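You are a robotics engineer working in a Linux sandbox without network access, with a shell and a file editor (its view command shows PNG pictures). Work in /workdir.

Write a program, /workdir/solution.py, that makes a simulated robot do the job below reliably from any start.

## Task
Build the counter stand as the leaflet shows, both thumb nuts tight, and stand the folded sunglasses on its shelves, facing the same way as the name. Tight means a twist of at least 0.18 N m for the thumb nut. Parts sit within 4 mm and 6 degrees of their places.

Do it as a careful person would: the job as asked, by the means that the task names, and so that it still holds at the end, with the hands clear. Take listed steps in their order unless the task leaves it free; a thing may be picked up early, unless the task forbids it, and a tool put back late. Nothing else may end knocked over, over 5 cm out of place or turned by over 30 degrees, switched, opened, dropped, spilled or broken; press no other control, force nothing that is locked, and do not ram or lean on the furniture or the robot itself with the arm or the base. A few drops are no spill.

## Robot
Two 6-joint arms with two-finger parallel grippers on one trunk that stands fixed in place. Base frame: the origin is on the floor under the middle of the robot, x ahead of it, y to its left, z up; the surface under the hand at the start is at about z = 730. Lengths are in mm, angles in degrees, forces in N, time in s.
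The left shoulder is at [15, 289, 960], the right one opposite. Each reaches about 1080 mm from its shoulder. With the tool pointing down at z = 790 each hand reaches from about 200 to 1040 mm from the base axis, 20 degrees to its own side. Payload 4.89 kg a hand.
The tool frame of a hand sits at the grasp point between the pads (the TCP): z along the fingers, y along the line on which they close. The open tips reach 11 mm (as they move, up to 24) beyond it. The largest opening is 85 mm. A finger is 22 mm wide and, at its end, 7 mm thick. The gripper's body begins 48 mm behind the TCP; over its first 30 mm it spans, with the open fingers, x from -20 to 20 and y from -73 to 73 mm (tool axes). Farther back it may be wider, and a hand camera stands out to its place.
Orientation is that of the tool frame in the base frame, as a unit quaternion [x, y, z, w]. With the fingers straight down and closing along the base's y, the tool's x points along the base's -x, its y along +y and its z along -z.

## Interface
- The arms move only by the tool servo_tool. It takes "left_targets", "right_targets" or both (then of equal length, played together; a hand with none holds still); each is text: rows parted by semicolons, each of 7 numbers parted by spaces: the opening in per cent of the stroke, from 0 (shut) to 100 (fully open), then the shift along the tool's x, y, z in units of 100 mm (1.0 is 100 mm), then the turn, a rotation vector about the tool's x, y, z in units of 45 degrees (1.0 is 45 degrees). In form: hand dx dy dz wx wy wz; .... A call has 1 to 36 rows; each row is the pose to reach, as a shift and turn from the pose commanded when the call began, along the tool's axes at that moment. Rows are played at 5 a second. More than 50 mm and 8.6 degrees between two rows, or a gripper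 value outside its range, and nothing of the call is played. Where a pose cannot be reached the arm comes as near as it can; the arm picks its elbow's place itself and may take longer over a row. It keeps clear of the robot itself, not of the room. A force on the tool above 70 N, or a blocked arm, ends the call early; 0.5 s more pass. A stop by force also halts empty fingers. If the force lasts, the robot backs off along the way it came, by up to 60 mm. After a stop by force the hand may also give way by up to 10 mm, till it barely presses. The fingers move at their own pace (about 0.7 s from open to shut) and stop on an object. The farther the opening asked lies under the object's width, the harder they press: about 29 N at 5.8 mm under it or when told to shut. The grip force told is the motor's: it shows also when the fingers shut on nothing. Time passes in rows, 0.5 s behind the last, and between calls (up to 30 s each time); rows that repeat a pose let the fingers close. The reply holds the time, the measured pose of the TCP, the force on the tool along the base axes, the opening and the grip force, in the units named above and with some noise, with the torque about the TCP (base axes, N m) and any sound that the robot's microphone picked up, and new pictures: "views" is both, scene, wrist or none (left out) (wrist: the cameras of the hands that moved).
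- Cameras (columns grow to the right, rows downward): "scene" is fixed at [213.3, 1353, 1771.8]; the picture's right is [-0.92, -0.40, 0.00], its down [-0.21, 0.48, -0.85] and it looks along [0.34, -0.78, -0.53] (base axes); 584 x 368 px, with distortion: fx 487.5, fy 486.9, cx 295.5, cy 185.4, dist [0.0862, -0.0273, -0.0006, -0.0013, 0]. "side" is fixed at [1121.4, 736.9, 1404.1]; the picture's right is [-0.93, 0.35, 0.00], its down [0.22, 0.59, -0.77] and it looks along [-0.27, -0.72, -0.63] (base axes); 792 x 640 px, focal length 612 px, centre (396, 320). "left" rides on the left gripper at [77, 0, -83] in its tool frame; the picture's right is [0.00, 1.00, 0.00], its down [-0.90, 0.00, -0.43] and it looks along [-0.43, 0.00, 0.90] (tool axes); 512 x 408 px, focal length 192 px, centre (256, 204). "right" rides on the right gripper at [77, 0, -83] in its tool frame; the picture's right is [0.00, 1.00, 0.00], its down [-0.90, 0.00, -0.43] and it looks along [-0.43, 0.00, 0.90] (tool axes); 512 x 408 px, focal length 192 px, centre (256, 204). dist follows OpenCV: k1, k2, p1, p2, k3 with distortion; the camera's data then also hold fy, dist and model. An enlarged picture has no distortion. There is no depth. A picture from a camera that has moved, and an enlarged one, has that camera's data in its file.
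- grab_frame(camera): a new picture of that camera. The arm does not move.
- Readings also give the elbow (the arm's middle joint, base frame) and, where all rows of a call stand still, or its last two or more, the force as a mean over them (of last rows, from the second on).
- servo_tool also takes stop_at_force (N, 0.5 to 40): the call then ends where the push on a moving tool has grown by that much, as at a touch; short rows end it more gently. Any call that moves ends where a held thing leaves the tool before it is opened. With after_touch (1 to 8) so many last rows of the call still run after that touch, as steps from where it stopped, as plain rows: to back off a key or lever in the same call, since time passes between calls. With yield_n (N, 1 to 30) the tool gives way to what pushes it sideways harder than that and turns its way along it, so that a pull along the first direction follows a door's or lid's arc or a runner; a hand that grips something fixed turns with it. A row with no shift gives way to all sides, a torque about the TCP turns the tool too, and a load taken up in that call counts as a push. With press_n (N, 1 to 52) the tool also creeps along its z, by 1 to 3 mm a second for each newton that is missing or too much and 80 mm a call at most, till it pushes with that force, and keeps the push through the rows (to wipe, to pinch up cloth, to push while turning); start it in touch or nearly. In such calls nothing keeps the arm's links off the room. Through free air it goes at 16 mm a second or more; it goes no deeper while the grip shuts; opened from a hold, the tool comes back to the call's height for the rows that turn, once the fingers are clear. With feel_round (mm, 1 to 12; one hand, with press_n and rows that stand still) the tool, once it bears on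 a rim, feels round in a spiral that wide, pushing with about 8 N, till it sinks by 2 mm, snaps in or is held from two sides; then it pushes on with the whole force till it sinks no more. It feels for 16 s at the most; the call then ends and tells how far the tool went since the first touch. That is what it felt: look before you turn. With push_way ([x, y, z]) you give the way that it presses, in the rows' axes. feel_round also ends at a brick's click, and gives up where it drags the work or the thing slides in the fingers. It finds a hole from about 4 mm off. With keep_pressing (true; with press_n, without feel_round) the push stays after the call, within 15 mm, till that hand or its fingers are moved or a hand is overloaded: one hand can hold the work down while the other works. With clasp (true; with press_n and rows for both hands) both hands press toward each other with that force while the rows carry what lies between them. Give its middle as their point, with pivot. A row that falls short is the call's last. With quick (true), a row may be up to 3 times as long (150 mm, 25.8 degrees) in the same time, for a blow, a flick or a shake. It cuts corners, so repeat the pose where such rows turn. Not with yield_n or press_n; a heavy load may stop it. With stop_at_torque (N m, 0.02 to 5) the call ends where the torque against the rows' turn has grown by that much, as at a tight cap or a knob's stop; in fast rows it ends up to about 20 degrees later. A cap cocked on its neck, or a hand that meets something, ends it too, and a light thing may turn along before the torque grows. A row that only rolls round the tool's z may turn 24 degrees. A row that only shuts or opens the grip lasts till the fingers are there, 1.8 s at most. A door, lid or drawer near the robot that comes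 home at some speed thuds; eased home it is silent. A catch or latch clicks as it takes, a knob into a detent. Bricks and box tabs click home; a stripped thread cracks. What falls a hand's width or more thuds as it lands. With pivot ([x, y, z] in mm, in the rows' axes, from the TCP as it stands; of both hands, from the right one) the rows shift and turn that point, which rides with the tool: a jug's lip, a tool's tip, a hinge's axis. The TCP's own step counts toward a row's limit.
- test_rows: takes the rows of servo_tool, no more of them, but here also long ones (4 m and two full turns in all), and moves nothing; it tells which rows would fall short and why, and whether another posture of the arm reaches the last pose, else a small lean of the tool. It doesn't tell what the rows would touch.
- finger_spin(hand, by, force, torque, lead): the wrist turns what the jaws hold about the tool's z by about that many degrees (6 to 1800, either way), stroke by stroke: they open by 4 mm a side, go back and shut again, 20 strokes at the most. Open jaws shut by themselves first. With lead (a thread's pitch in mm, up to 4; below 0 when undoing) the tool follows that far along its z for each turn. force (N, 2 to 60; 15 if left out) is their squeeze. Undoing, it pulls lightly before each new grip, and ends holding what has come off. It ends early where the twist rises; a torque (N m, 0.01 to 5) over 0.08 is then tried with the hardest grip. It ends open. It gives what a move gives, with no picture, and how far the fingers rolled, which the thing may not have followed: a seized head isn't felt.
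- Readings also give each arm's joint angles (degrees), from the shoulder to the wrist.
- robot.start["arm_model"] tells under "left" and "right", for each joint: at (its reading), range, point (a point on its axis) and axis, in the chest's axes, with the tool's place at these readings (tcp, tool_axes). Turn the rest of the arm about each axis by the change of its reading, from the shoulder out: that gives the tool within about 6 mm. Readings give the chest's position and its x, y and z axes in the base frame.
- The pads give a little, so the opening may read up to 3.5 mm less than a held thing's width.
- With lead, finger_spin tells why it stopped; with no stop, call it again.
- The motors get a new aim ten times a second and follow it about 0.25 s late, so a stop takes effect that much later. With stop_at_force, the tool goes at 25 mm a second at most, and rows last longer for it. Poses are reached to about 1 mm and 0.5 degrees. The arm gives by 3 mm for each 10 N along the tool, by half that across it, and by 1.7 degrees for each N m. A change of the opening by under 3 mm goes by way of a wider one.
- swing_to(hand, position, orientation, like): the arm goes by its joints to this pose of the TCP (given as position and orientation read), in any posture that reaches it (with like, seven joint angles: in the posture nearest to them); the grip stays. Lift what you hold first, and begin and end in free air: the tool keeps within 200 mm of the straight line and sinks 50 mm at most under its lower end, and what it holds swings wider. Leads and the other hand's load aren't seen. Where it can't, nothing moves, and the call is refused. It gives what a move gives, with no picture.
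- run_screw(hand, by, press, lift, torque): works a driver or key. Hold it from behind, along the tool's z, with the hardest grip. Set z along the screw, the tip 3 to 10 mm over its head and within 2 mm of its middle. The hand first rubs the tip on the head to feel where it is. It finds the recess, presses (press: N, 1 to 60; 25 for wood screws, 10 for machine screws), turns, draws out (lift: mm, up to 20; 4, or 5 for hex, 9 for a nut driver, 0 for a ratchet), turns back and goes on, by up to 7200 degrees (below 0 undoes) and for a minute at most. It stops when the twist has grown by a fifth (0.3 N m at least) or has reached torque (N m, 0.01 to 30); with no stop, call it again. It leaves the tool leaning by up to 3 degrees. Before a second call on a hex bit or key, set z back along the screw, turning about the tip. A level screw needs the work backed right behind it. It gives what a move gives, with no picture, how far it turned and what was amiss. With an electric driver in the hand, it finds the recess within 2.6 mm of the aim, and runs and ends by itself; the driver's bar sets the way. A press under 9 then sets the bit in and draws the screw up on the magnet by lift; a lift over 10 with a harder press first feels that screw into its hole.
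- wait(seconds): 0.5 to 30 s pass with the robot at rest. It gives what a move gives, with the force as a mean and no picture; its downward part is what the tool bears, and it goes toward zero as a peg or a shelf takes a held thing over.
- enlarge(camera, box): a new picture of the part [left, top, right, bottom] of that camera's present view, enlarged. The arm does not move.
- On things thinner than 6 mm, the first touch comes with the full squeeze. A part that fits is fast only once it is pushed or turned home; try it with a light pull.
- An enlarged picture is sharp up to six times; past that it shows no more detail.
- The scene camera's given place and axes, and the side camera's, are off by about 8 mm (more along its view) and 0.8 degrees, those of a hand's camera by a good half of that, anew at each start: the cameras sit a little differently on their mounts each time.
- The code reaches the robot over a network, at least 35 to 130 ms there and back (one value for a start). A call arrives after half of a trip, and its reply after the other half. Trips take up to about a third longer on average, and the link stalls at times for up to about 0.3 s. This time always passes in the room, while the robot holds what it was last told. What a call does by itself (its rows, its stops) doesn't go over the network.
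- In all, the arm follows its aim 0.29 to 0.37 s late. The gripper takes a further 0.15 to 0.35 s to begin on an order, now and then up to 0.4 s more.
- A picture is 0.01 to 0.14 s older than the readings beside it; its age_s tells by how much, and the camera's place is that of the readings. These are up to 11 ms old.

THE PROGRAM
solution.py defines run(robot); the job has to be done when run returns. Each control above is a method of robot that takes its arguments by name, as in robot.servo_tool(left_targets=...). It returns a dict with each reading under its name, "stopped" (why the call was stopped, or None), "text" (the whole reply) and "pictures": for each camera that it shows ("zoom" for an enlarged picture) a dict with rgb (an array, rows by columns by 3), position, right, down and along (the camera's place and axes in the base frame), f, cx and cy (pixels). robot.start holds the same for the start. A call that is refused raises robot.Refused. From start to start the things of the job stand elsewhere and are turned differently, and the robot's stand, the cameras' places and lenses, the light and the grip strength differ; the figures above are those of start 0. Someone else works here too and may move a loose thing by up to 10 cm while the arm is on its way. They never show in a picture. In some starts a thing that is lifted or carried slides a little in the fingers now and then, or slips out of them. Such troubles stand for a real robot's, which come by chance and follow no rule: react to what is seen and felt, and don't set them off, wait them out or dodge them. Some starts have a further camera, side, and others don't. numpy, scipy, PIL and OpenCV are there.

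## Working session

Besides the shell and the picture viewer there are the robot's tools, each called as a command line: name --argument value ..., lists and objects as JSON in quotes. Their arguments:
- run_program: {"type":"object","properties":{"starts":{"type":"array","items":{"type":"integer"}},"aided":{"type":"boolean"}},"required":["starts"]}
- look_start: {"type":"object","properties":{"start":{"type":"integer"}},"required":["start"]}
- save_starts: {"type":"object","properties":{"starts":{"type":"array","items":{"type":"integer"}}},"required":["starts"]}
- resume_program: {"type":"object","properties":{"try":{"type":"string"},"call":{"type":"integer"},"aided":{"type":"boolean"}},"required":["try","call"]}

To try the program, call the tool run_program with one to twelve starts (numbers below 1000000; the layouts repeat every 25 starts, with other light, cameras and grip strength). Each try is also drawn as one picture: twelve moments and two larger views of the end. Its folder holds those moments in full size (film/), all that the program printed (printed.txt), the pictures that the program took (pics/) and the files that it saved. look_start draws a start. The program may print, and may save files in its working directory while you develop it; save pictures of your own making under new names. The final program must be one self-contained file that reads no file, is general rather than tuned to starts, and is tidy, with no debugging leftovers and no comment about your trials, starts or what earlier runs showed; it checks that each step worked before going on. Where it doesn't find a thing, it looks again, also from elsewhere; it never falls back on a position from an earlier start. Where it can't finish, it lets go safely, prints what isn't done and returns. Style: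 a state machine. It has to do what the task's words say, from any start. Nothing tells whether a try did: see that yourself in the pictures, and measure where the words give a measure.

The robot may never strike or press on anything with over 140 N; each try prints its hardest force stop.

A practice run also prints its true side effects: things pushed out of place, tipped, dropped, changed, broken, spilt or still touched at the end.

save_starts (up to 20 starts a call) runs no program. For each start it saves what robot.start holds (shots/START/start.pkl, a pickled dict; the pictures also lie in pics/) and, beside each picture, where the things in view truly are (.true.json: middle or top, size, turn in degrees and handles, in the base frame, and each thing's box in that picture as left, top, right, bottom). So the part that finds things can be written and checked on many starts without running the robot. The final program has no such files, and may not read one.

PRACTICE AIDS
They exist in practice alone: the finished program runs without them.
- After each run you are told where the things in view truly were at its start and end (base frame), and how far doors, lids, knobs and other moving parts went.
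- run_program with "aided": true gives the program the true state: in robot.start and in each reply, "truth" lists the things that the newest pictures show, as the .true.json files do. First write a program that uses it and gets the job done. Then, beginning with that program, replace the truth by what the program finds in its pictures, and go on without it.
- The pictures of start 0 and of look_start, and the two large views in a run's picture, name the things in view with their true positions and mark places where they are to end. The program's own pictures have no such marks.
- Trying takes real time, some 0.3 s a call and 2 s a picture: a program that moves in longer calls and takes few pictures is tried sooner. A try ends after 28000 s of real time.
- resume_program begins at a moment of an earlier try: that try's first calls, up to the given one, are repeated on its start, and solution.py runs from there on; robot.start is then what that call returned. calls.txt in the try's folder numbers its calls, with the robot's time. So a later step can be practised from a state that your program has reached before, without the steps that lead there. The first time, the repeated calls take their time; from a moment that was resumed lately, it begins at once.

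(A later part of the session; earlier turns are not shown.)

View /workdir/runs/042_start552/film.png

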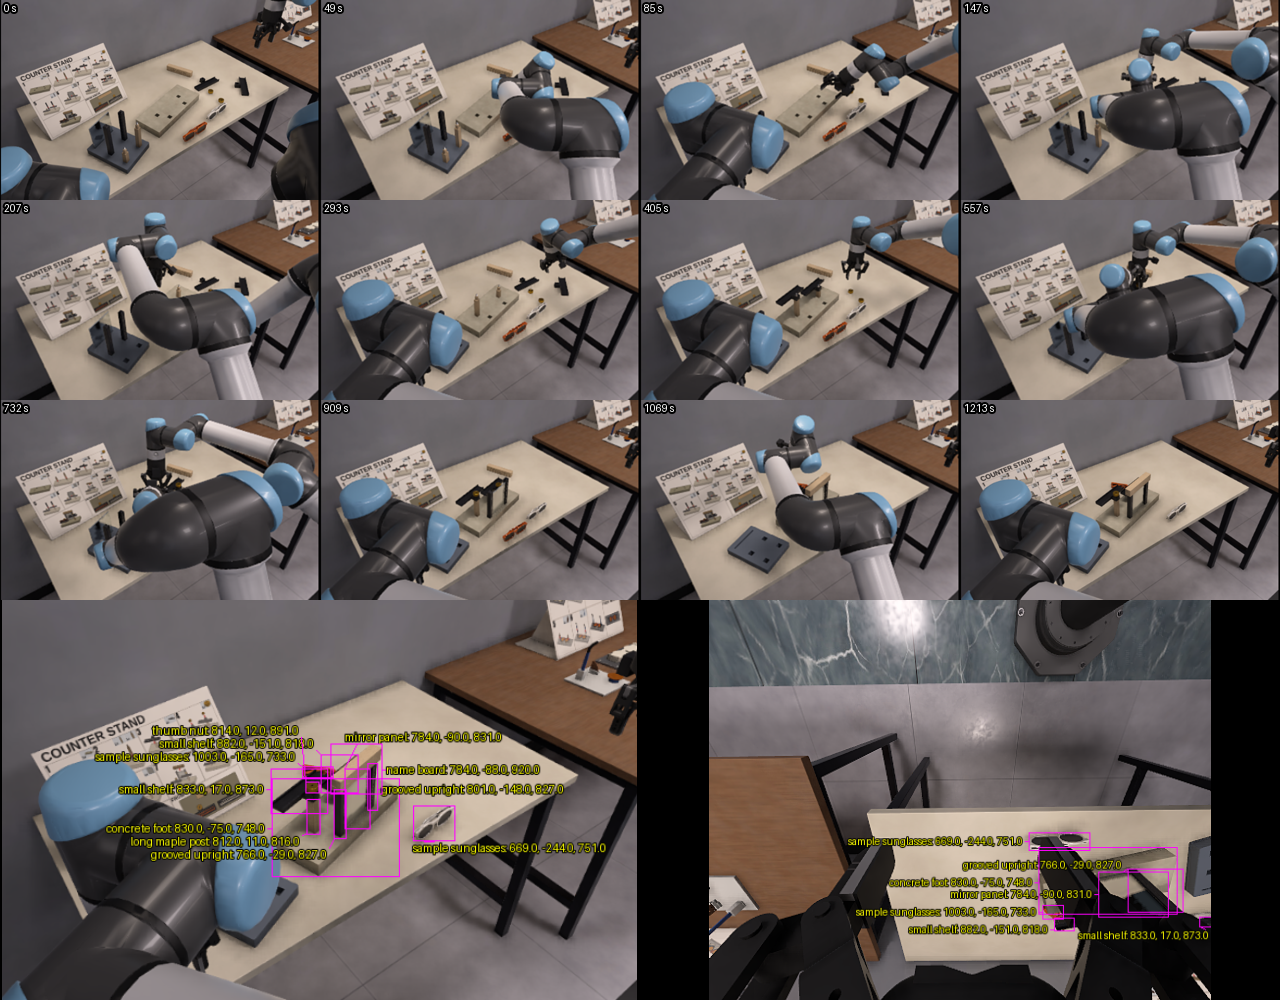

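```bash
cd /workdir; cmp solution.py runs/042_start561/solution.py && echo same-as-tested; python3 - <<'E'
import numpy as np,cv2,glob
# foot; short post,long post,low shelf,high shelf,low nut,high nut,upright,upright,mirror,board,orange,white
D={548:((833,-170,-95),834,-81,817,-257,813,-79,795,-255,833,-81,815,-256,886,-112,875,-236,880,-174,881,-175,791,-76,774,-252),
550:((832,-104,71),810,-189,868,-23,831,-196,889,-30,812,-190,870,-23,767,-147,807,-30,786,-89,786,-89,851,-203,908,-38),
551:((877,-65,96),893,-152,875,23,915,-149,897,26,895,-151,877,23,836,-132,822,-8,829,-71,829,-70,936,-148,917,29),
553:((852,-107,-90),845,-19,845,-194,823,-19,823,-194,843,-19,843,-194,900,-45,900,-169,900,-106,900,-106,801,-19,802,-194),
554:((882,-177,-2),794,-181,970,-188,793,-203,969,-210,794,-182,970,-190,822,-127,946,-131,883,-129,883,-129,793,-224,969,-231),
555:((851,-104,-91),846,-15,842,-191,825,-15,819,-191,845,-15,840,-191,900,-43,898,-167,898,-105,899,-104,804,-13,800,-191),
556:((882,-125,-100),890,-37,859,-210,868,-33,838,-206,888,-37,858,-209,939,-72,918,-194,929,-132,928,-132,848,-29,819,-203),
557:((839,-2,-94),838,86,826,-89,816,88,804,-88,836,87,824,-89,891,57,883,-67,888,-4,887,-5,794,88,783,-87),
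558:((848,-50,-90),841,38,840,-138,820,38,818,-138,840,38,838,-138,896,12,896,-112,896,-51,895,-49,798,38,798,-138),
559:((852,-65,91),859,-153,858,23,881,-153,880,23,861,-153,860,23,804,-127,803,-4,804,-66,804,-65,902,-153,902,24),
561:((812,-32,-83),794,54,814,-120,773,52,792,-123,793,54,812,-121,852,35,866,-88,859,-28,859,-27,752,50,772,-126)}
N=np.array([(-88,-6),(88,-6),(-88,-27),(88,-27),(-88,-6),(88,-6),(-62,48),(62,48),(0,48),(0,48),(-88,-48.5),(88,-48.5)])
for s,(f,*p) in D.items():
    a=np.radians(f[2]); R=np.array([[np.cos(a),-np.sin(a)],[np.sin(a),np.cos(a)]])
    print(s,np.linalg.norm((np.reshape(p,(-1,2))-f[:2])@R-N,axis=1).round(1))
ims=[cv2.resize(cv2.imread(sorted(glob.glob(f'runs/042_start{s}/pics/*_zoom.png'))[-1]),(400,319)) for s in [*D,552]]
cv2.imwrite('/tmp/m.png',np.vstack([np.hstack(ims[i:i+4]) for i in (0,4,8)]))
E
```

```text
same-as-tested
548 [1.1 2.4 1.2 3.4 1.9 4.5 0.5 0.4 0.8 0.8 2.5 3.3]
550 [1.  1.7 2.1 2.9 3.1 3.7 0.6 0.3 0.9 0.9 1.8 2.1]
551 [0.8 1.2 2.1 2.4 3.  3.2 0.4 0.9 1.  0.3 1.7 1.7]
553 [1.  1.4 2.  2.2 3.  3.2 0.  0.  1.  1.  2.5 1.8]
554 [1.1 2.  2.1 2.9 2.1 3.9 0.3 0.4 0.7 0.7 1.7 2.6]
555 [1.1 1.7 0.8 3.5 1.8 3.6 0.2 0.2 1.  0.8 2.2 1. ]
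556 [1.4 1.9 2.8 2.3 3.4 3.2 1.1 0.6 1.4 1.8 1.8 0.2]
557 [1.2 0.9 2.2 1.9 3.3 2.9 0.5 0.5 1.8 0.4 3.  1.6]
558 [1.  2.  1.  3.  2.  4.  0.  0.  1.  1.4 1.5 1.5]
559 [0.5 1.5 0.7 2.6 1.5 3.5 1.4 0.2 0.2 0.8 0.9 3. ]
561 [1.5 2.8 1.5 3.9 2.4 4.9 0.4 1.2 2.  1.1 1.3 2.7]
```

View /tmp/m.png

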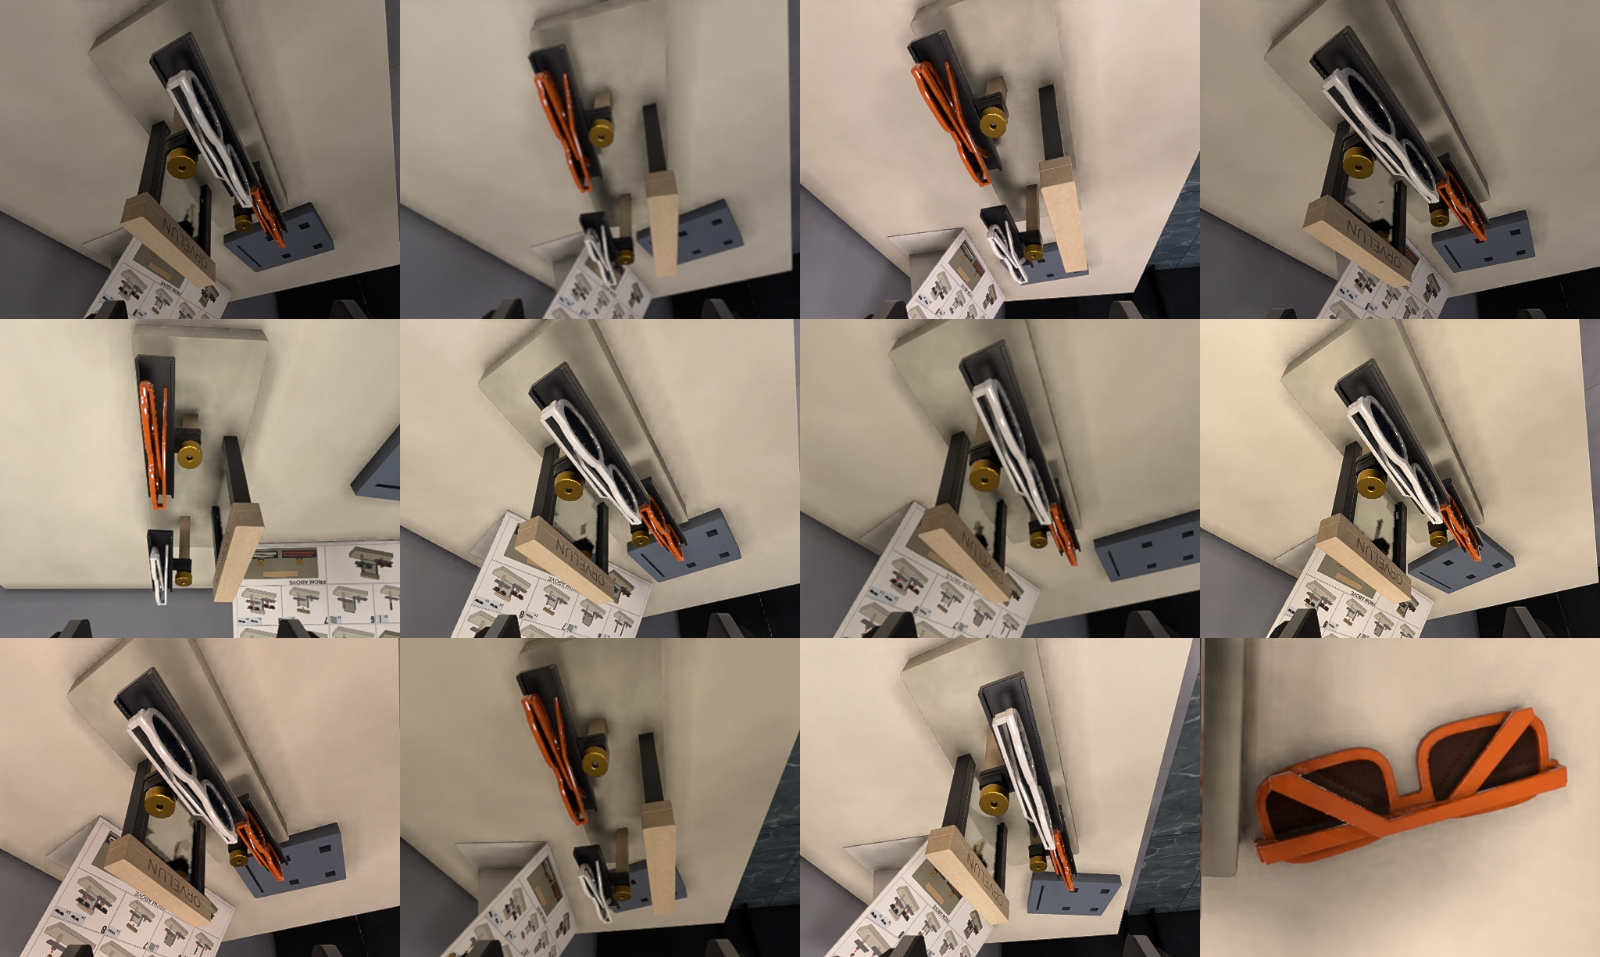

